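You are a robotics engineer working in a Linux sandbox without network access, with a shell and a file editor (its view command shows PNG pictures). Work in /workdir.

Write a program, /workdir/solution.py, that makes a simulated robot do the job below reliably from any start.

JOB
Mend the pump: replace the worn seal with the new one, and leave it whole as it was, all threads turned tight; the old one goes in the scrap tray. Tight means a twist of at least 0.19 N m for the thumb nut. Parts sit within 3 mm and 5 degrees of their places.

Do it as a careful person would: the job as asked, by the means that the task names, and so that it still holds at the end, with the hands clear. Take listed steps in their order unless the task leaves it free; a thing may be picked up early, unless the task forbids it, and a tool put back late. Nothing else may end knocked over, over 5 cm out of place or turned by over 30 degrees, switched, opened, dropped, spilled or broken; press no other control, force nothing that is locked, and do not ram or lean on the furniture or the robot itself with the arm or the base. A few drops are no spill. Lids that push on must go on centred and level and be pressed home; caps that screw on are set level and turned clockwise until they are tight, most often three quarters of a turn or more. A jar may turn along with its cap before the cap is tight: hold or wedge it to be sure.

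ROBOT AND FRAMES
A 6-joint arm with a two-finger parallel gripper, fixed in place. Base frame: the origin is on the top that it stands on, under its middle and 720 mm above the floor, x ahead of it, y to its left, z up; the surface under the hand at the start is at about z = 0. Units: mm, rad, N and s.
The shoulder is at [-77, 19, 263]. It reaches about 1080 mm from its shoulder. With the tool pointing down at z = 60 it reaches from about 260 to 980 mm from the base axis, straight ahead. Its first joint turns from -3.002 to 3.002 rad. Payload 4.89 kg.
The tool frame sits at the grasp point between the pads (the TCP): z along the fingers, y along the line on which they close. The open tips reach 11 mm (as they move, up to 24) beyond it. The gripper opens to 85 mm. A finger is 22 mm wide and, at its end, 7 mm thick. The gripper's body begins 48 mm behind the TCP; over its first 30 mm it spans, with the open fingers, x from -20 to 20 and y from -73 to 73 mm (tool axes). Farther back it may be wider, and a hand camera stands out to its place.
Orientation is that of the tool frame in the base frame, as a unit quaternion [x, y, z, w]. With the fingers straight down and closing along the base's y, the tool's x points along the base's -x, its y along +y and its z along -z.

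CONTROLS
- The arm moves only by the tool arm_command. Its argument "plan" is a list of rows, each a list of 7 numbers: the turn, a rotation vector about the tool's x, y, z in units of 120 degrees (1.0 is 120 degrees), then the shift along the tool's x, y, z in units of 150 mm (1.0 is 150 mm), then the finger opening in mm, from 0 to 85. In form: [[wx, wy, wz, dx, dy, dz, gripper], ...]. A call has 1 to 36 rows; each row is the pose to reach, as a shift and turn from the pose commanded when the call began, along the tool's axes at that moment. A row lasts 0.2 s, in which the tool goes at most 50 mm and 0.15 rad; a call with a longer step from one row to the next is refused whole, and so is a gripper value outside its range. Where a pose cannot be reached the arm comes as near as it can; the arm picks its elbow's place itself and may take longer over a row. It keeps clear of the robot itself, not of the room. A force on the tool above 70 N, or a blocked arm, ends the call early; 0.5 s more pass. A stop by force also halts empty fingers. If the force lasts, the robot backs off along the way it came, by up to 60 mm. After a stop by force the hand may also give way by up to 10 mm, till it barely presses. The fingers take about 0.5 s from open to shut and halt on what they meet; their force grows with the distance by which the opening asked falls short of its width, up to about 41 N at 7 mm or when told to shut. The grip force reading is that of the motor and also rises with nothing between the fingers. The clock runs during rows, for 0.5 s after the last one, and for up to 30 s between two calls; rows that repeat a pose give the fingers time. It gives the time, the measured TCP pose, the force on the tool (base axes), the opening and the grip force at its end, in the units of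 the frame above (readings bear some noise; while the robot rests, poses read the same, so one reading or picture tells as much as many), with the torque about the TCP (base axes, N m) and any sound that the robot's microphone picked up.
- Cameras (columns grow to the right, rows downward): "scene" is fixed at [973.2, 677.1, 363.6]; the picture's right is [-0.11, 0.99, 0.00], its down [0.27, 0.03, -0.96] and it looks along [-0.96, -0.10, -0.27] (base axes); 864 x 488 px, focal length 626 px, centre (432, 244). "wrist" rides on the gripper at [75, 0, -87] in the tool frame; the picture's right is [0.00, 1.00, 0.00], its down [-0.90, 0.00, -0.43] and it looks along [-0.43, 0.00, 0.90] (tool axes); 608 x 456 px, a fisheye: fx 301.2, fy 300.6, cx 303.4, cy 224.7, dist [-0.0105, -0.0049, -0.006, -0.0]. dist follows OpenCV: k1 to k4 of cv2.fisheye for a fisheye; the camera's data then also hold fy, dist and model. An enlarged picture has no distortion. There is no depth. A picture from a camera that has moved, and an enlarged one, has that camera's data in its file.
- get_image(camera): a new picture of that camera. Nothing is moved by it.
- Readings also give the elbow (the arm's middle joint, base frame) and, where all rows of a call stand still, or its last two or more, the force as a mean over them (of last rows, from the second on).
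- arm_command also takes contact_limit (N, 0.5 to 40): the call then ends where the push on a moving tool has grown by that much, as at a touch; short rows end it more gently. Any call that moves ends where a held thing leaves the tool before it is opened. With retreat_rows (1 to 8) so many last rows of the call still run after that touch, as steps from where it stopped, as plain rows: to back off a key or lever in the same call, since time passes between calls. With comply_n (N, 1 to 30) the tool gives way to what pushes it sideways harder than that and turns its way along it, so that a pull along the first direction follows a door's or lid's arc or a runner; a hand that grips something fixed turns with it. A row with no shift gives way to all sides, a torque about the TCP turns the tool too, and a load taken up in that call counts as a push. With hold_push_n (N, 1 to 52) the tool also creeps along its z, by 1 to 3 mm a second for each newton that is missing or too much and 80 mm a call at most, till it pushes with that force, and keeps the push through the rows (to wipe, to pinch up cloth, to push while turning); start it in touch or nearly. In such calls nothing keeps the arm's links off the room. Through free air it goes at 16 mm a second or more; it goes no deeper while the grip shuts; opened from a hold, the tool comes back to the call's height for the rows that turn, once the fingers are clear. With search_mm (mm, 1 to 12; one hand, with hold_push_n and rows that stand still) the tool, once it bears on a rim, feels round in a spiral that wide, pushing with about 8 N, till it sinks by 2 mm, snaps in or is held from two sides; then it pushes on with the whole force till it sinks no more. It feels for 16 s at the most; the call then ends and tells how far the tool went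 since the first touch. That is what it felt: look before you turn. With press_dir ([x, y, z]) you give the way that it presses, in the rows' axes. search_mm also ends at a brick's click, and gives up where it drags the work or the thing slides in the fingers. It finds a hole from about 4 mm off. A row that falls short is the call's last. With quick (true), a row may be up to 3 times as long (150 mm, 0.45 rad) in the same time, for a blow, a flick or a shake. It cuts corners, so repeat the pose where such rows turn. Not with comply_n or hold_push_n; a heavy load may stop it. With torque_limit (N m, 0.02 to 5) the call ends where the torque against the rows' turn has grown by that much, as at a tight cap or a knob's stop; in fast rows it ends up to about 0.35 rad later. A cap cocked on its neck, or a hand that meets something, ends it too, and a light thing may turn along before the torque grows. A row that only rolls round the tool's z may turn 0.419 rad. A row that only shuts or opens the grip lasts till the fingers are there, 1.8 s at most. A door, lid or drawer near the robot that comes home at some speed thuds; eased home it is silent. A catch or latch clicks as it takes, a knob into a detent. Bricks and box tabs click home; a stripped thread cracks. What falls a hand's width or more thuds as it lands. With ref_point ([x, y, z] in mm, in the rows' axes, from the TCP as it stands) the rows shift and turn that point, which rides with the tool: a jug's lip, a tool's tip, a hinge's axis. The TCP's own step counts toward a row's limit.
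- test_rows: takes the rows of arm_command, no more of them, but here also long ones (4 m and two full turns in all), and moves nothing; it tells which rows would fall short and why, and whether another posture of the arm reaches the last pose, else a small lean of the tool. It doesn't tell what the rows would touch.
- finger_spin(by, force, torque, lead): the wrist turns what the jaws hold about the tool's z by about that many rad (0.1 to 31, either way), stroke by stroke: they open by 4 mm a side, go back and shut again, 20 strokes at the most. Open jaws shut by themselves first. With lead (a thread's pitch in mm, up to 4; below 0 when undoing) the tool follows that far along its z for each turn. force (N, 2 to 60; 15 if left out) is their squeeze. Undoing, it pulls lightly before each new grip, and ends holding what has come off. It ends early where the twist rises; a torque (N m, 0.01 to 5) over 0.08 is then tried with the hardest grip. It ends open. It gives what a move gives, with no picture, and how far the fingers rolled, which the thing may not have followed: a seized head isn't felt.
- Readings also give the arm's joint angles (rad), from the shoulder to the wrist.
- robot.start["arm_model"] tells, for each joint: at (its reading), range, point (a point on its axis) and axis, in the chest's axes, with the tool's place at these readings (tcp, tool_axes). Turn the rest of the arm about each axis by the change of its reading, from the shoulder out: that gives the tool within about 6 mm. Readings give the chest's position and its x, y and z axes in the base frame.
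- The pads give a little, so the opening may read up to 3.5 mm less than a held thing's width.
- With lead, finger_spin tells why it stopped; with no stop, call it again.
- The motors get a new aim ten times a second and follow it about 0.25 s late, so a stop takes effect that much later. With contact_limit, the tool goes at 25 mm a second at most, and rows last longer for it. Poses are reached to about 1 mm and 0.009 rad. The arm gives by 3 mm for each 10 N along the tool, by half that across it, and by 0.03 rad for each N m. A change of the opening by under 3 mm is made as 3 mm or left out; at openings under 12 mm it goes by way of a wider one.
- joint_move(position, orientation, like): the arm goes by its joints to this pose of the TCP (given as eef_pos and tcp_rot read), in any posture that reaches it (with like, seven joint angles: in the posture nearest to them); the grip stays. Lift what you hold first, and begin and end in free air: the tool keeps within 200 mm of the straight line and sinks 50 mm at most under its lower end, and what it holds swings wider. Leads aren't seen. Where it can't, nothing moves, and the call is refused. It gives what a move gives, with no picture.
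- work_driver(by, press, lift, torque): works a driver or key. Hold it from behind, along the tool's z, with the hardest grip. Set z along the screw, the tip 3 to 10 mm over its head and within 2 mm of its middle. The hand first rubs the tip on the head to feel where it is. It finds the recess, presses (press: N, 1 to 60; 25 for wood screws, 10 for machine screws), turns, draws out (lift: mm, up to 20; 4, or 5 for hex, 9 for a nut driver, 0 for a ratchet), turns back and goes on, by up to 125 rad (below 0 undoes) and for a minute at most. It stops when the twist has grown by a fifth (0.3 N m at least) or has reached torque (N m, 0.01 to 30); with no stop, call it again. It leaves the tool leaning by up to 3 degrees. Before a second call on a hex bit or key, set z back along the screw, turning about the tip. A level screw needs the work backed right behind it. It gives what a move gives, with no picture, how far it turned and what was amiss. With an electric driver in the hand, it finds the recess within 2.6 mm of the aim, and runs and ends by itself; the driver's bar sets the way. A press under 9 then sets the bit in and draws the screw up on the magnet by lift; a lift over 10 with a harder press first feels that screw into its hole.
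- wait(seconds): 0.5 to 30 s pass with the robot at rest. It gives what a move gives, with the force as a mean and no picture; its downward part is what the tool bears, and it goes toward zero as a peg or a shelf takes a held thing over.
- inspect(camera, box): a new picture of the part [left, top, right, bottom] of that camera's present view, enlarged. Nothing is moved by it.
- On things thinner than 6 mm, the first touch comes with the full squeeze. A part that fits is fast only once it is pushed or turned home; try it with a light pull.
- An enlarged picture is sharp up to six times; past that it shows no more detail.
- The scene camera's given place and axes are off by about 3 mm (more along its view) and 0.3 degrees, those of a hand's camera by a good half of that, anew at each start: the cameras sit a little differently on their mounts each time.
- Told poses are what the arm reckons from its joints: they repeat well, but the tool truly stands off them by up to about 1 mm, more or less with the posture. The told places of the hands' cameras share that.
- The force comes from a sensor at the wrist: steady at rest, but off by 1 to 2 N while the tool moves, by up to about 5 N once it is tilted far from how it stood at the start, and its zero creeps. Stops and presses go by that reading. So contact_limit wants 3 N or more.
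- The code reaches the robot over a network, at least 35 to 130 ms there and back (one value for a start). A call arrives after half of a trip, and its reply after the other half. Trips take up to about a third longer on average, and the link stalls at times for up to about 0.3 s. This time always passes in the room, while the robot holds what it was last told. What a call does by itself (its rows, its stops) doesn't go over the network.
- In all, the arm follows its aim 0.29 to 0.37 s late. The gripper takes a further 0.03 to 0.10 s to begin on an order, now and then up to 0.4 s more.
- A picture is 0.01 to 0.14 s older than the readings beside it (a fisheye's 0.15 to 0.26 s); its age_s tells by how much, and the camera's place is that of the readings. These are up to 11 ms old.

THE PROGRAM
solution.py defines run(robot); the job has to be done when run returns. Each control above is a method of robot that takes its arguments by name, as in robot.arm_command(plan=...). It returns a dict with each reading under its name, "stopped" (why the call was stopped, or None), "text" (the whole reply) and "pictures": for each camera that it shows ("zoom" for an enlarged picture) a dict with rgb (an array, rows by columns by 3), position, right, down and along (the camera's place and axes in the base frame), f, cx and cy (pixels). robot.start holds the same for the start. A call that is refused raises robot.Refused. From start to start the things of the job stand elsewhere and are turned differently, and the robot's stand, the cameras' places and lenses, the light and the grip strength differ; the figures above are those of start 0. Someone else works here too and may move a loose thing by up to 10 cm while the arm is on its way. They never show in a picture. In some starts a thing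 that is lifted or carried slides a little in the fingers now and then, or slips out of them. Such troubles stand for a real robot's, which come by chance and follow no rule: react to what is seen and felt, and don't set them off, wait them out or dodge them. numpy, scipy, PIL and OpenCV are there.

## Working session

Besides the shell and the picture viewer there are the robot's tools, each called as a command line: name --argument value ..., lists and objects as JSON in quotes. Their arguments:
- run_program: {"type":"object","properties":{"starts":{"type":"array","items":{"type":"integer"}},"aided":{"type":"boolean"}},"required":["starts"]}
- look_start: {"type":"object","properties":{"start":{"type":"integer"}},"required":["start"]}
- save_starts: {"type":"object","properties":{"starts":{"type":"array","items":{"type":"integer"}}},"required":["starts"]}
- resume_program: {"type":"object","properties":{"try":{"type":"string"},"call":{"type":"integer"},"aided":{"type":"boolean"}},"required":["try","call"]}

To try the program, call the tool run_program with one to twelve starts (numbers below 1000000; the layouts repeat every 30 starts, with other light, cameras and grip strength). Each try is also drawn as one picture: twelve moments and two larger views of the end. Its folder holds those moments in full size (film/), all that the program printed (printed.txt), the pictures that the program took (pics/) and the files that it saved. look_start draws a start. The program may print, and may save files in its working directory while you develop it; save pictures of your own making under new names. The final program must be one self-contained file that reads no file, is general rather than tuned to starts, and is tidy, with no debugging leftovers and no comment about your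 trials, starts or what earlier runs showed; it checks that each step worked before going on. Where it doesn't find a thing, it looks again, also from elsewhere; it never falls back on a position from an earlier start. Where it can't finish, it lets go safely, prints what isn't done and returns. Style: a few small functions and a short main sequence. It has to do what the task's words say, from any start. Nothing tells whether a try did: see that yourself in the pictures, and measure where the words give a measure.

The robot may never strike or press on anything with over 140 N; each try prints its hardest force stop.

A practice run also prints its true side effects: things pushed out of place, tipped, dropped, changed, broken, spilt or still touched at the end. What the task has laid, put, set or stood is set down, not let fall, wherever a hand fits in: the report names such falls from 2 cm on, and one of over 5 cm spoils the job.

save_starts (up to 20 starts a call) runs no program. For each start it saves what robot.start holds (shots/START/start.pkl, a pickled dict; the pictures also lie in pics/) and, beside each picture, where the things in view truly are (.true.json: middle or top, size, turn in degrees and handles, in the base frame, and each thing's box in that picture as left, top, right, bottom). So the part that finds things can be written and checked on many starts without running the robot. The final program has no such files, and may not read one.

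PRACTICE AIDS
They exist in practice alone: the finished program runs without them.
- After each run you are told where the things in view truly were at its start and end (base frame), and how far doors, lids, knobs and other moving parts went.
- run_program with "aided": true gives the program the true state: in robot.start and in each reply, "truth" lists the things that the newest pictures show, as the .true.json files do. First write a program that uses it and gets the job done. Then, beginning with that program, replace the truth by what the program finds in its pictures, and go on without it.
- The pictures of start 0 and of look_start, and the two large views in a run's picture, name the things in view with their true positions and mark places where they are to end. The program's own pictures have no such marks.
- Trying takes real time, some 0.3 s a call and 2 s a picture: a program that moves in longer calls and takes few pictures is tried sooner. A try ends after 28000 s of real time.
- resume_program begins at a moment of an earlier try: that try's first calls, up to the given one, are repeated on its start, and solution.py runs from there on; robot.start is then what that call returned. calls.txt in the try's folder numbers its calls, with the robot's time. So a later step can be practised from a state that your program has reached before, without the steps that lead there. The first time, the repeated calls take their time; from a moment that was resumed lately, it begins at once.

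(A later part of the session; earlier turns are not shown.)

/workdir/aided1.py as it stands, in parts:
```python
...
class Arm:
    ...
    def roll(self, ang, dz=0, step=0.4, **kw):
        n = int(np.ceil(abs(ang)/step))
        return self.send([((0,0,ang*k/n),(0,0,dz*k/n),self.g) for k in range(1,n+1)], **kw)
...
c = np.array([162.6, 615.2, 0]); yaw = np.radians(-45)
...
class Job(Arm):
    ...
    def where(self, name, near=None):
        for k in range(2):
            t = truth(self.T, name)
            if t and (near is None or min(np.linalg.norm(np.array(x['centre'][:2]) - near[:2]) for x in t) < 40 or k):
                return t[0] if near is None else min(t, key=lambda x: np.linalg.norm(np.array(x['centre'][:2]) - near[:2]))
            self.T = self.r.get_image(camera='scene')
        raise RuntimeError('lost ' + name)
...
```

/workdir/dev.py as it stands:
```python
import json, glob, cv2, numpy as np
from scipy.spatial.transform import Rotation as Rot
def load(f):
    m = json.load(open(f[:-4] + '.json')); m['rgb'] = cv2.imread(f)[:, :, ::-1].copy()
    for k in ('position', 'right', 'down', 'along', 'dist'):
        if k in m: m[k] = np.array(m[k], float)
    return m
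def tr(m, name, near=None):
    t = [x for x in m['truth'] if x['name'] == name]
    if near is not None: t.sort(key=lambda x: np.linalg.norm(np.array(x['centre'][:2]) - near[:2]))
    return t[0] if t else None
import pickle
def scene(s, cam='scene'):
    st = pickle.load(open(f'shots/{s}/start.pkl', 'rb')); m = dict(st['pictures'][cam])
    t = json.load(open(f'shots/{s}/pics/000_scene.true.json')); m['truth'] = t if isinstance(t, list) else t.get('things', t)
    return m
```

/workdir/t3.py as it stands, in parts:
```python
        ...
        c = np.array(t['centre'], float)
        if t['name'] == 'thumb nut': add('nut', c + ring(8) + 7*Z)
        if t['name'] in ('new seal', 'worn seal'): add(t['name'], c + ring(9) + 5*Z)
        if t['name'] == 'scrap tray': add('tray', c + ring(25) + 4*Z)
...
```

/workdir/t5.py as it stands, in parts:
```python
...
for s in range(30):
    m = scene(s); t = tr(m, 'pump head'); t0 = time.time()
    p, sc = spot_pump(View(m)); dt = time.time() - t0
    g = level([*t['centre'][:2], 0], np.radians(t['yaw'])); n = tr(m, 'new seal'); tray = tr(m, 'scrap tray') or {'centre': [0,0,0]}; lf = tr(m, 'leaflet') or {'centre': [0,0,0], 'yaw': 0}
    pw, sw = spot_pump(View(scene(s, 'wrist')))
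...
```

```bash
cd /workdir; cat > p1_vision.py <<'E'
"""Replace the pump's seal: nuts off, head off, worn seal to the scrap tray,
new seal on, head on, nuts on and tight.  Units: mm, rad, N, N m."""
from dataclasses import dataclass

import cv2
import numpy as np
from scipy import ndimage
from scipy.spatial.transform import Rotation as Rot

X, Y, Z = np.eye(3)

# The pump's frame: on the bench under the plunger, x along the studs, y where the head's arrow points.
STUD_X = 28.0
BODY_TOP, HEAD_TOP, STUD_TOP = 50.0, 74.0, 84.0
# Hue, its spread and the least saturation.
COLOURS = {"yellow": (45, 17, 0.27), "red": (0, 13, 0.42), "pale red": (4, 20, 0.25),
           "brown": (17, 11, 0.3), "blue": (208, 18, 0.4)}


class Trouble(Exception):
    """A step could not be done."""


class Astray(Trouble):
    """A part is not where it was thought to be, so it has to be looked for again."""


# ---------------------------------------------------------------- geometry

@dataclass
class Pose:
    p: np.ndarray
    R: Rot = Rot.identity()

    def at(self, points):
        points = np.asarray(points, float)
        return self.p + points @ self.R.as_matrix().T

    def __mul__(self, other):
        return Pose(self.at(other.p), self.R * other.R)

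    def inv(self):
        return Pose(-self.R.inv().apply(self.p), self.R.inv())

    def raised(self, by):
        return Pose(self.p + by * Z, self.R)

    @property
    def yaw(self):
        return azimuth(self.R.apply(X))

    @property
    def axis(self):
        return self.R.apply(Z)

    @property
    def tilt(self):
        return np.arccos(np.clip(self.axis[2], -1, 1))


def turn(vector):
    return Rot.from_rotvec(vector)


def level(p, yaw=0.0):
    return Pose(np.array(p, float), turn(yaw * Z))


def wrap(angle):
    return (angle + np.pi) % (2 * np.pi) - np.pi


def heading(angle):
    return np.array([np.cos(angle), np.sin(angle), 0.0])


def azimuth(vector):
    return np.arctan2(vector[1], vector[0])


def apart(a, b):
    """Level distance."""
    return np.linalg.norm((np.asarray(a) - b)[..., :2], axis=-1)


def grid(xs, ys, z=0.0):
    x, y = np.meshgrid(xs, ys)
    return np.stack([x, y, np.full(x.shape, float(z))], -1)


# ---------------------------------------------------------------- shapes
# An edge model has a row per point: place, tangent, and the normals of the two faces that meet there.

def circle(radius, z, face, rim=False, x=0.0, n=48):
    out = np.array([heading(a) for a in np.arange(n) * 2 * np.pi / n])
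    flat = np.tile(face * Z, (n, 1))
    return np.stack([radius * out + [x, 0, z], np.cross(Z, out), flat, out if rim else flat], 1)


def outline(corners, z, rim=False, step=2.0):
    rows = []
    for a, b in zip(corners, np.roll(corners, -1, 0)):
        length = np.hypot(*(b - a))
        along = np.append(b - a, 0) / length
        side = np.cross(along, Z) if rim else Z
        rows += [[np.append(a, z) + s * along, along, Z, side] for s in np.arange(step / 2, length, step)]
    return np.array(rows)


def rectangle(x, y):
    return np.array([[-x, -y], [x, -y], [x, y], [-x, y]], float)


@dataclass(eq=False)
class Kind:
    name: str
    edges: np.ndarray   # about the part's middle, z up
    colour: str
    radius: float       # half the width at which it is gripped
    half: float         # half its height
    grip: float         # the TCP's height over its middle
    opening: float


ARROW = outline(np.array([[-2.6, -13], [2.6, -13], [2.6, 2.7], [7, 2.7], [0, 13], [-7, 2.7], [-2.6, 2.7]]), 12, step=1)
SEAL_EDGES = np.concatenate([circle(5.1, 5.5, 1), circle(6.65, 5.5, 1), circle(9.25, 5.5, 1), circle(11, 4.8, 1, True),
                             circle(5.1, -5.5, -1), circle(11, -5.2, -1, True)])
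NUT_EDGES = np.concatenate([circle(3.3, 7.5, 1), circle(11.55, 7.5, 1, True, n=72), circle(12.2, -2.3, -1, True),
                            circle(7, -7.5, -1), circle(3.3, -7.5, -1)])
HEAD_EDGES = np.concatenate([outline(rectangle(38, 18), 12, True), ARROW,
                             circle(3.6, 12, 1, x=-STUD_X, n=24), circle(3.6, 12, 1, x=STUD_X, n=24)])
NUT_TOPS = np.concatenate([circle(r, HEAD_TOP + 15, 1, x=x) for r in (3.3, 11.55) for x in (-STUD_X, STUD_X)])
PUMP_EDGES = np.concatenate([NUT_TOPS, ARROW + [(HEAD_TOP - 12) * Z, 0 * Z, 0 * Z, 0 * Z]])

NEW_SEAL = Kind("new seal", SEAL_EDGES, "yellow", 11.0, 5.5, 20.0, 36)
WORN_SEAL = Kind("worn seal", SEAL_EDGES, "brown", 11.0, 5.5, 20.0, 36)
NUT = Kind("thumb nut", NUT_EDGES, "yellow", 12.4, 7.5, 19.5, 38)
HEAD = Kind("pump head", HEAD_EDGES, "pale red", 38.0, 12.0, 8.0, 85)


# ---------------------------------------------------------------- pictures

class View:
    """A picture with its lens and its camera's pose."""

    def __init__(self, picture, camera=None):
        axes = np.array([picture[k] for k in ("right", "down", "along")])
        self.camera = camera or Pose(np.array(picture["position"], float), Rot.from_matrix(axes.T))
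        self.lens = picture
        self.rgb = picture["rgb"].astype(np.float32) / 255

    def project(self, points):
        lens = self.lens
        x, y, z = np.moveaxis(self.camera.inv().at(points), -1, 0)
        if "dist" in lens:
            r = np.hypot(x, y) + 1e-9
            t = np.arctan2(r, z)
            scale = t * np.polyval([*lens["dist"][::-1], 1], t * t) / r
        else:
            scale = 1 / np.maximum(z, 1e-3)
        return np.stack([lens["cx"] - 0.5 + lens["f"] * x * scale,
                         lens["cy"] - 0.5 + lens.get("fy", lens["f"]) * y * scale], -1)

    def pixels_per_mm(self, point):
        return self.lens["f"] / np.linalg.norm(point - self.camera.p)

    def sample(self, image, points):
        """The image's values where these points show; 0 outside of it."""
        return pick_pixels(image, self.project(points))

    def mask(self, colour):
        """Where the picture has this colour, once its greys are balanced."""
        rgb = cv2.GaussianBlur(self.rgb, (0, 0), 0.7)
        _, saturation, value = cv2.split(cv2.cvtColor(rgb, cv2.COLOR_RGB2HSV))
        grey = np.median(rgb[(saturation < 0.35) & (value > 0.25)], 0)
        hue, saturation, value = cv2.split(cv2.cvtColor(rgb / grey, cv2.COLOR_RGB2HSV))
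        middle, spread, least = COLOURS[colour]
        return np.float32((abs((hue - middle + 180) % 360 - 180) < spread) & (saturation > least) & (value > 0.3))

    def slopes(self, blur):
        """Colour gradients across columns and rows, per blur width."""
        lab = cv2.GaussianBlur(cv2.cvtColor(self.rgb, cv2.COLOR_RGB2Lab), (0, 0), blur)
        return [cv2.Sobel(lab, -1, dx, 1 - dx, scale=blur / 8) for dx in (1, 0)]

    def patches(self, colour, cells):
        """How deep each cell of a grid lies within a patch of that colour."""
        inside = ndimage.binary_fill_holes(self.sample(self.mask(colour), cells) > 0.5)
        return ndimage.distance_transform_edt(inside, apart(cells[0, 0], cells[0, 1]))

    def clearance(self, cells):
        """How far each cell of a grid lies from all that is not plain, bare surface."""
        plain = (np.linalg.norm(np.dstack(self.slopes(1.2)), axis=2) < 2) & (self.mask("red") < 0.5)
        bare = self.sample(np.float32(plain), cells) > 0.5
        return ndimage.distance_transform_edt(bare, apart(cells[0, 0], cells[0, 1]))


def pick_pixels(image, uv):
    flat = uv.reshape(-1, 2).astype(np.float32)
    rows = np.pad(flat, ((0, -len(flat) % 1024), (0, 0))).reshape(-1, 1024, 2)
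    values = cv2.remap(image, rows, None, cv2.INTER_LINEAR)
    return values.reshape(-1, *image.shape[2:])[:len(flat)].reshape(*uv.shape[:-1], *image.shape[2:])


def seen_edges(view, edges, pose):
    """The model's points that face the camera, and their edges' normals in the picture."""
    sight = pose.inv().at(view.camera.p) - edges[:, 0]
    sight /= np.linalg.norm(sight, axis=1, keepdims=True)
    edges = edges[np.einsum("nkj,nj->nk", edges[:, 2:], sight).max(1) > 0.15]
    along = view.project(pose.at(edges[:, 0] + 0.1 * edges[:, 1])) - view.project(pose.at(edges[:, 0]))
    along /= np.linalg.norm(along, axis=1, keepdims=True) + 1e-9
    return edges[:, 0], along[:, ::-1] * [1, -1]


def edge_strength(gradients, uv, normals):
    """The change across an edge at these pixels, less the change along it."""
    gx, gy = (pick_pixels(g, uv) for g in gradients)
    nx, ny = normals[..., :1], normals[..., 1:]
    return np.linalg.norm(gx * nx + gy * ny, axis=-1) - np.linalg.norm(gy * nx - gx * ny, axis=-1)


def match_edges(view, gradients, edges, pose, reach):
    """For each visible model point the picture's edge within reach (mm): points, normals, pixels, weights."""
    points, normals = seen_edges(view, edges, pose)
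    if len(points) == 0:
        return points, normals, normals, np.zeros(0)
    uv = view.project(pose.at(points))
    offsets = np.linspace(-1, 1, 21) * max(reach * view.pixels_per_mm(pose.p), 1.5)
    strength = edge_strength(gradients, uv[:, None] + offsets[:, None] * normals[:, None], normals[:, None])
    inner = strength[:, 1:-1]
    peaks = np.where((inner >= strength[:, :-2]) & (inner > strength[:, 2:]), np.maximum(inner, 0), 0)
    best = 1 + np.argmax(peaks * (1 - 0.5 * np.linspace(-1, 1, 19) ** 2), 1)
    before, top, after = (strength[np.arange(len(uv)), best + k] for k in (-1, 0, 1))
    found = peaks.max(1) > 0
    fine = np.where(found, 0.5 * (after - before) / np.maximum(2 * top - before - after, 1e-6), 0)
    shift = offsets[best] + fine * (offsets[1] - offsets[0])
    return points, normals, uv + shift[:, None] * normals, found * np.clip((top - 0.6) / 1.5, 0, 1)


def fit_edges(views, edges, pose, freedom, reaches, mount_error=1e-6):
    """Refine a model's pose on the pictures' edges.

    freedom: how far the pose may be off, in shift and turn.  mount_error: how far the camera may be off.
    Gives the pose, the weight with which each edge point was found in place, and the camera's offset
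    along its own axes."""
    sigma = np.append(np.maximum(freedom, 1e-6), [mount_error] * 3)
    gradients = [v.slopes(max(0.9, 0.1 * v.pixels_per_mm(pose.p))) for v in views]

    def placed(x, offset=0):
        return Pose(pose.p + x[:3] - offset, turn(x[3:6]) * pose.R)

    def misses(x):
        return np.concatenate([
            ((v.project(placed(x, v.camera.R.apply(x[6:])).at(points)) - uv) * normals).sum(1) / v.pixels_per_mm(pose.p)
            for v, (points, normals, uv, _) in zip(views, matches)])

    x = np.zeros(9)
    for reach in reaches:
        matches = [match_edges(v, g, edges, placed(x, v.camera.R.apply(x[6:])), reach) for v, g in zip(views, gradients)]
        clear = np.concatenate([m[3] for m in matches])
        miss = misses(x)
        jacobian = np.stack([misses(x + 1e-4 * e) - miss for e in np.eye(9)], 1) / 1e-4
        step = np.zeros(9)
        for _ in range(4):
            weight = clear / (1 + ((miss + jacobian @ step) / (reach / 3)) ** 2) / 0.3 ** 2
            step = -np.linalg.solve(jacobian.T * weight @ jacobian + np.diag(sigma ** -2),
                                    jacobian.T * weight @ miss + x / sigma ** 2)
        x += step
    return placed(x), clear * (np.abs(misses(x)) < 0.25), x[6:]


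def best_guesses(view, edges, poses, reach, keep):
    """Slide each guessed pose across the picture; the few whose edges match best."""
    gradients = view.slopes(max(1.0, 0.35 * view.pixels_per_mm(poses[0].p)))
    steps = np.arange(-reach, reach + 0.1, 0.7)
    shifts = grid(steps, steps).reshape(-1, 3)
    ranked = []
    for pose in poses:
        points, normals = (a[::3] for a in seen_edges(view, edges, pose))
        if len(points):
            slide = view.project(pose.p + shifts) - view.project(pose.p)
            strength = edge_strength(gradients, view.project(pose.at(points)) + slide[:, None], normals[None])
            score = (np.clip(strength / 4, 0, 1) - 0.25).sum(1)
            ranked.append((score.max(), Pose(pose.p + shifts[score.argmax()], pose.R)))
    return [pose for _, pose in sorted(ranked, key=lambda r: -r[0])[:keep]]


def fit_model(view, edges, poses, reach, freedom=(3, 3, 5, 0.15, 0.15, 0.1), keep=4):
    """The best fit that any of these guesses leads to, and the share of its edges that match."""
    fits = [fit_edges([view], edges, pose, freedom, (0.8, 0.6, 0.6, 0.35, 0.35))
            for pose in best_guesses(view, edges, poses, reach, keep)]
    pose, matched, _ = max(fits, key=lambda fit: np.sum(fit[1] - 0.4))
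    return pose, matched.sum() / max(len(matched), 60)


def attitudes(kind, point):
    """The ways in which a loose part may lie there."""
    if kind is HEAD:
        return [level(point, yaw) for yaw in np.arange(0, 2 * np.pi, 0.08)]
    leaning = [Pose(point + 4 * Z, turn(tilt * heading(way)))
               for tilt in (0.35, 0.7, 1.1, np.pi / 2) for way in np.arange(0, 2 * np.pi, 0.35)]
    return leaning + [Pose(point + rise * Z, turn(flip * X)) for rise in (0, 8) for flip in (0, np.pi)]


def spot_pump(view):
    """The pump's rough pose, but for a half turn: two brass nuts over a blue plate.  None if it isn't in view."""
    yellow, blue = view.mask("yellow"), view.mask("blue")
    cells = grid(np.arange(-1000, 1000, 4), np.arange(-1000, 1000, 4)).reshape(-1, 3)
    nuts = cells[(view.sample(yellow, cells + STUD_TOP * Z) > 0.5) & (apart(cells, 0) < 1000)]
    inside = np.concatenate([outline(rectangle(71, 46), z, step=10)[:, 0] for z in (5, 10)])
    outside = outline(rectangle(86, 61), 5, step=10)[:, 0]
    best, pose = 0.2, None
    for yaw in np.arange(0, np.pi, 0.05) if len(nuts) else ():
        middles = nuts + STUD_X * heading(yaw)
        middles = middles[view.sample(yellow, middles + STUD_X * heading(yaw) + STUD_TOP * Z) > 0.5]
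        if len(middles):
            on, off = (view.sample(blue, middles[:, None] + turn(yaw * Z).apply(p)).mean(1) for p in (inside, outside))
            score = on - 1.5 * off
            if score.max() > best:
                best, pose = score.max(), level(middles[score.argmax()], yaw)
    return pose
E
cat > t1.py <<'E'
from dev import *
from p1_vision import *
import time, sys
np.set_printoptions(precision=2, suppress=True, linewidth=200)
st = {}
def tool(m): return Pose(np.array(m['tcp']), Rot.from_quat(m['quat']))
for d in sorted(glob.glob('runs/012_start*')):
    s0 = pickle.load(open(f'shots/{d.split("start")[1]}/start.pkl', 'rb'))
    mount = Pose(np.array(s0['eef_pos']), Rot.from_quat(s0['tcp_rot'])).inv() * View(s0['pictures']['wrist']).camera
    ms = [load(d + '/d02_pump_back.png'), load(d + '/d03_pump_front.png')]
    t = tr(ms[0], 'pump head'); g = level([*t['centre'][:2], 0], np.radians(t['yaw']))
    vs = [View(m, tool(m)*mount) for m in ms]
    pump, q, off = fit_edges(vs, PUMP_EDGES, g, [3, 3, 0, 0, 0, .03], (3, 3, 2, 1.5, 1, .6, .6, .35, .35), 2)
    mount = mount * Pose(off)
    print(d, 'pump', pump.p - g.p, round(np.degrees(pump.yaw), 2), 'q %.2f' % q.mean(), 'mount', mount.p)
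    for f in sorted(glob.glob(d + '/d*.png')):
        tag = f.split('/')[-1][4:-4]
        m = load(f); v = View(m, tool(m)*mount)
        kind = NUT if 'nut' in tag else HEAD if 'head' in tag else WORN_SEAL if 'worn' in tag else NEW_SEAL
        if tag.split('_')[-1] in ('off', 'carried', 'up', 'back') and not tag.startswith('pump'):
            v.camera = mount
            gs = [Pose((kind.grip + dz)*Z, turn(np.pi*X)*turn(np.pi/2*Z)) for dz in (-3, 0, 3)]
            p, q = fit_model(v, kind.edges, gs, 5, [3, 3, 4, .15, .15, .02])
            st.setdefault('hand ' + kind.name, []).append([*p.p, *np.degrees(p.axis[:2]), q])
        elif tag.startswith('near') or tag.endswith('_on'):
            t = tr(m, kind.name, tool(m).p); c = np.array(t['centre'], float)
            if tag.endswith('_on'): c[:2] = pump.p[:2]
            c[2] = t['foot_top_z'][0] + kind.half
            p, q = fit_model(v, kind.edges, attitudes(kind, c + [2, -1.5, 0]), 6)
            st.setdefault(tag, []).append([*tool(m).R.inv().apply(p.p - c)[:2], p.p[2] - c[2], *np.degrees(tool(m).R.inv().apply(p.axis)[:2]), q])
            if tag.startswith('near') and kind is not HEAD:
                o = NUT if kind is NEW_SEAL else NEW_SEAL
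                p, q = fit_model(v, o.edges, attitudes(o, c), 6); st.setdefault('cross ' + tag, []).append([0, 0, p.p[2] - c[2], np.degrees(p.tilt), 0, q])
for k, x in st.items():
    x = np.array(x); print(f'{k:22}', len(x), 'med', np.median(x, 0), 'sd', x.std(0), 'q', x[:, -1].min().round(2), x[:, -1].max().round(2))
E
time python3 t1.py
```

```text
runs/012_start1 pump [0.37 0.04 0.  ] 45.17 q 0.89 mount [ 74.59  -1.38 -85.1 ]
runs/012_start13 pump [ 0.24 -0.27 -0.  ] 44.89 q 0.92 mount [ 76.25   1.   -87.73]
runs/012_start19 pump [-0.27  0.31 -0.  ] -90.19 q 0.90 mount [ 77.3   -0.88 -91.81]
runs/012_start2 pump [ 0.98 -0.64 -0.  ] 44.69 q 0.92 mount [ 77.69  -0.03 -88.42]
runs/012_start28 pump [-0.52  1.    0.  ] 45.4 q 0.89 mount [ 74.35  -0.39 -85.3 ]
runs/012_start4 pump [-0.17 -0.35  0.  ] -45.08 q 0.92 mount [ 73.63  -0.3  -86.64]
hand thumb nut         43 med [ 0.26 -0.08 19.59 -0.7   0.03  0.96] sd [1.09 0.68 0.56 0.46 0.45 0.12] q 0.2 0.99
head_on                11 med [-0.17  0.06  0.23  0.23  0.03  0.91] sd [0.32 0.31 0.2  0.21 0.2  0.02] q 0.86 0.94
hand pump head         22 med [-0.11 -0.06  9.91  0.22 -0.09  0.84] sd [0.73 0.12 0.64 0.27 0.22 0.02] q 0.8 0.88
worn_on                6 med [-0.32 -0.03 -0.64  0.69 -0.05  0.78] sd [0.23 0.24 0.05 0.26 0.2  0.02] q 0.75 0.81
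hand worn seal         12 med [-1.19 -0.09 21.16  0.73 -0.02  0.85] sd [0.51 0.1  0.4  0.44 0.18 0.09] q 0.73 0.96
near_newseal           7 med [-0.5   0.16 -0.56  0.14 -0.06  0.96] sd [ 1.69  2.71  1.65 17.67  2.93  0.34] q 0.0 0.97
cross near_newseal     7 med [ 0.    0.   -0.26 34.62  0.    0.53] sd [ 0.    0.    2.24 20.14  0.    0.19] q 0.0 0.59
hand new seal          11 med [-0.85 -0.02 21.46  0.45 -0.09  0.84] sd [1.12 1.29 0.28 0.27 0.82 0.23] q 0.13 0.95
seal_on                5 med [ 0.16  0.13 -0.55  0.12 -0.05  0.8 ] sd [0.16 0.19 0.34 0.33 0.26 0.01] q 0.78 0.8
near_pumphead          5 med [-0.18 -0.02  0.23  0.26  0.24  0.92] sd [0.7  0.19 0.17 0.29 0.31 0.02] q 0.89 0.93
near_thumbnut          10 med [ 0.36  0.02  0.55 -0.78 -0.14  0.95] sd [0.67 0.41 0.16 0.26 0.38 0.01] q 0.92 0.96
cross near_thumbnut    10 med [  0.     0.     9.46 177.06   0.     0.32] sd [ 0.    0.    4.23 25.07  0.    0.12] q 0.08 0.48
real	0m18.141s
user	0m18.589s
sys	0m0.512s
```

```bash
cd /workdir; python3 - <<'E'
s = open('p1_vision.py').read()
s = s.replace("[circle(5.1, 5.5, 1), circle(6.65, 5.5, 1), circle(9.25, 5.5, 1), circle(11, 4.8, 1, True),\n                             circle(5.1, -5.5, -1), circle(11, -5.2, -1, True)]",
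 "[circle(5.07, 5.5, 1), circle(6.62, 5.5, 1), circle(9.2, 5.5, 1),\n                             circle(10.95, 4.8, 1, True), circle(5.07, -5.5, -1), circle(10.95, -5.2, -1, True)]")
s = s.replace("11.55", "11.6")
open('p1_vision.py','w').write(s)
E
python3 t1.py
cat > p2_motion.py <<'E'


# ---------------------------------------------------------------- the arm

WRIST_END = 2.8         # the wrist rolls between this angle and its negative
PITCH = 1.0


def down(p, yaw):
    """The tool pointing down with its camera toward yaw; it leans outward where that would be out of reach."""
    p = np.asarray(p, float)
    lean = np.arcsin(np.clip((apart(p, 0) + 0.2 * p[2] - 945) / 240, 0, 0.6))
    return Pose(p, turn(lean * np.cross(heading(azimuth(p)), Z)) * turn(yaw * Z) * turn(np.pi * X))


def hand_outline(opening):
    """Points on the fingers, the gripper and its camera, in the tool's frame."""
    pad, tip = opening / 2, np.interp(opening, [25, 35, 50, 76, 85], [24, 23, 21, 14.5, 11])
    sizes = [(11, pad + 7, tip), (11, pad + 10, tip - 20), (12, pad + 16, tip - 38), (20, min(pad + 32, 73), tip - 55),
             (20, 73, -50), (40, 73, -80)]
    return np.concatenate([outline(rectangle(x, y), z, step=5)[:, 0] for x, y, z in sizes]
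                          + [outline(rectangle(25, 25), -65, step=10)[:, 0] + 80 * X])


class Arm:
    """Moves, grips and pictures.  While it holds a part, each move checks that the part is still there."""

    def __init__(self, robot):
        self.robot, self.opening, self.holding = robot, 85.0, None
        self.note(robot.start)
        self.lens = robot.start["pictures"]["wrist"]
        self.mount = self.pose.inv() * View(self.lens).camera

    def note(self, reply):
        self.pose = Pose(np.array(reply["eef_pos"], float), Rot.from_quat(reply["tcp_rot"]))
        self.wrist, self.width = reply["joint angles"][-1], reply["gripper_width"]
        self.twist = reply["ft_torque"][2]
        return reply

    def send(self, rows, **limits):
        """Run rows of (turn, shift).  Tells whether the call was stopped."""
        plan = [[float(v) for v in (*w / np.radians(120), *d / 150, self.opening)] for w, d in rows]
        stopped = self.note(self.robot.arm_command(plan=plan, **limits))["stopped"]
        if self.holding and self.width < 5:
            kind, self.holding = self.holding, None
            raise Astray(f"the {kind.name} is not in the fingers")
        return bool(stopped)

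    def move(self, goal, step=40, **limits):
        """Go straight to a pose, rolling the way that the wrist allows.  Tells whether it was stopped."""
        for _ in range(20):
            coming = self.wrist + wrap(azimuth(goal.p) - azimuth(self.pose.p))
            roll = wrap(coming + self.pose.yaw - goal.yaw) - coming
            lean = (self.pose.R.inv() * goal.R * turn(-roll * Z)).as_rotvec()
            roll = np.clip(coming + roll, -2.95, 2.95) - coming
            shift = self.pose.inv().at(goal.p)
            count = int(max(np.linalg.norm(shift) / step, (abs(roll) + np.linalg.norm(lean)) / 0.14)) + 1
            shares = np.minimum(np.arange(1, min(count + 1, 20) + 1) / count, 1)
            if self.send([((turn(s * lean) * turn(s * roll * Z)).as_rotvec(), s * shift) for s in shares], **limits):
                return True
            if shares[-1] == 1:
                break
        if np.linalg.norm(goal.p - self.pose.p) > 12:
            raise Trouble("a place is out of reach")
        return False

    def go(self, goal, step=40, exact=False):
        for _ in range(2 if exact else 1):
            if self.move(goal, step):
                raise Trouble("the arm met something on its way")

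    def rise(self, height, step=40):
        if self.pose.p[2] < height - 3:
            self.go(Pose(down([*self.pose.p[:2], height], 0).p, self.pose.R), step)

    def touch(self, goal, step=2):
        """Creep toward a pose.  Tells whether something stopped the tool."""
        return self.move(goal, step, contact_limit=5)

    def grip(self, opening, kind=None):
        self.opening, self.holding = opening, kind
        self.send([(0 * Z, 0 * Z)])

    def roll(self, angle, lead=0.0, step=0.4, about=0 * Z, **limits):
        """Roll about a line along the tool through this point of it, following a thread with that lead."""
        angles = np.linspace(0, angle, int(abs(angle) / step) + 2)[1:]
        return self.send([(a * Z, about - turn(a * Z).apply(about) + a / (2 * np.pi) * lead * Z) for a in angles], **limits)

    def look(self):
        reply = self.note(self.robot.get_image(camera="wrist"))
        return View(reply["pictures"]["wrist"], self.pose * self.mount)

    def zoom(self, point, radius):
        """An enlarged picture of what lies around a point."""
        whole = View(self.lens, self.pose * self.mount)
        size = whole.rgb.shape[1::-1]
        half = np.clip(radius * whole.pixels_per_mm(point), size[0] / 12, min(size) / 2)
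        middle = np.clip(whole.project(point), half, size - half)
        reply = self.note(self.robot.inspect(camera="wrist", box=[int(v) for v in (*middle - half, *middle + half)]))
        return View(reply["pictures"]["zoom"], self.pose * self.mount)
E
python3 - <<'E'
import json,glob
from dev import *
from p1_vision import *
for f in sorted(glob.glob('runs/012_start4/d*.png'))[:8]:
    m=load(f); R=Rot.from_quat(m['quat']); print(f, m['rgb'].shape, R.inv().apply(m['along']).round(3), m['f'], m['cx'], m['cy'])
E
grep -n "out of reach" -r runs/012_start28/printed.txt | head -3
```

```text
runs/012_start1 pump [0.37 0.03 0.  ] 45.16 q 0.89 mount [ 74.64  -1.38 -85.18]
runs/012_start13 pump [ 0.24 -0.27 -0.  ] 44.88 q 0.91 mount [ 76.29   0.99 -87.8 ]
runs/012_start19 pump [-0.27  0.32 -0.  ] -90.2 q 0.87 mount [ 77.33  -0.89 -91.88]
runs/012_start2 pump [ 0.98 -0.65 -0.  ] 44.68 q 0.91 mount [ 77.74  -0.03 -88.5 ]
runs/012_start28 pump [-0.52  1.    0.  ] 45.39 q 0.89 mount [ 74.38  -0.39 -85.36]
runs/012_start4 pump [-0.18 -0.35  0.  ] -45.09 q 0.92 mount [ 73.68  -0.3  -86.73]
hand thumb nut         43 med [ 0.11 -0.1  19.74 -0.9   0.03  0.95] sd [1.07 0.67 0.58 0.43 0.38 0.12] q 0.2 0.99
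head_on                11 med [-0.13  0.06  0.31  0.23  0.02  0.91] sd [0.32 0.31 0.2  0.21 0.2  0.02] q 0.86 0.94
hand pump head         22 med [-0.05 -0.06  9.82  0.21 -0.09  0.84] sd [0.73 0.12 0.65 0.27 0.22 0.02] q 0.8 0.88
worn_on                6 med [ 0.1  -0.02  0.16  0.7  -0.05  0.78] sd [0.25 0.24 0.09 0.27 0.21 0.02] q 0.76 0.81
hand worn seal         12 med [-0.85 -0.09 20.65  0.87 -0.03  0.85] sd [0.52 0.11 0.41 0.42 0.18 0.09] q 0.73 0.96
near_newseal           7 med [-0.11  0.15  0.19  0.19 -0.04  0.96] sd [ 1.58  2.71  1.38 17.7   2.92  0.34] q 0.0 0.98
cross near_newseal     7 med [ 0.    0.   -2.2  18.69  0.    0.52] sd [ 0.    0.    2.48 20.51  0.    0.18] q 0.0 0.56
hand new seal          11 med [-0.54 -0.05 20.91  0.67 -0.08  0.83] sd [1.39 0.99 1.4  0.33 1.33 0.22] q 0.16 0.95
seal_on                5 med [ 0.51  0.12  0.32  0.18 -0.03  0.8 ] sd [0.19 0.19 0.26 0.29 0.25 0.01] q 0.79 0.81
near_pumphead          5 med [-0.13 -0.03  0.3   0.25  0.26  0.92] sd [0.7  0.19 0.17 0.3  0.31 0.02] q 0.89 0.93
near_thumbnut          10 med [ 0.25 -0.    0.17 -1.1   0.03  0.93] sd [0.7  0.42 0.21 0.3  0.42 0.02] q 0.92 0.96
cross near_thumbnut    10 med [  0.     0.     4.3  176.17   0.     0.29] sd [ 0.    0.    3.31 25.65  0.    0.09] q 0.06 0.46
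runs/012_start4/d01_survey.png (456, 608, 3) [-0.431 -0.     0.902] 301.2 303.4 224.7
runs/012_start4/d02_pump_back.png (608, 608, 3) [-0.432  0.     0.902] 728.9 309.5 257.9
runs/012_start4/d03_pump_front.png (608, 608, 3) [-0.43  -0.001  0.903] 723.5 309.5 265.5
runs/012_start4/d04_nut_off.png (608, 608, 3) [-0.431  0.002  0.902] 1686.3 315.1 9.6
runs/012_start4/d05_nut_carried.png (608, 608, 3) [-0.431 -0.001  0.903] 1667.8 312.0 9.5
runs/012_start4/d06_nut_off.png (608, 608, 3) [-0.429 -0.001  0.903] 1686.3 315.1 9.6
runs/012_start4/d07_nut_carried.png (608, 608, 3) [-0.432 -0.     0.902] 1667.8 315.0 9.5
runs/012_start4/d08_head_on.png (608, 608, 3) [-0.429  0.001  0.903] 725.4 312.6 271.6
22:  !! clock: 213.9 | pos: [466.0, 826.3, 125.1] | tcp_rot: [0.831, -0.556, -0.001, -0.004] | force: [0.4, -0.3, 0.3] | torque: [0.05, 0.06, 0.01] | width: 22.1 | grip_force: 45.7 | out of reach, approached as far as the arm can: row 10 (row 10: joint 3 at its end (1 is at the shoulder); short by 20.0 mm and 0.14 rad)
24:  !! clock: 214.9 | pos: [467.1, 826.9, 125.4] | tcp_rot: [0.836, -0.548, -0.001, -0.004] | force: [0.5, -0.4, 0.1] | torque: [0.06, 0.09, 0.01] | width: 22.1 | grip_force: 45.4 | out of reach, approached as far as the arm can: row 1 (row 1: joint 3 at its end (1 is at the shoulder); short by 18.0 mm and 0.122 rad)
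25:  !! clock: 215.8 | pos: [469.6, 827.9, 120.2] | tcp_rot: [0.836, -0.548, 0.0, -0.006] | force: [0.2, -0.4, -0.1] | torque: [0.07, 0.02, 0.01] | width: 22.1 | grip_force: 45.3 | out of reach, approached as far as the arm can: row 1 (row 1: joint 3 at its end (1 is at the shoulder); short by 30.0 mm and 0.0 rad)
```

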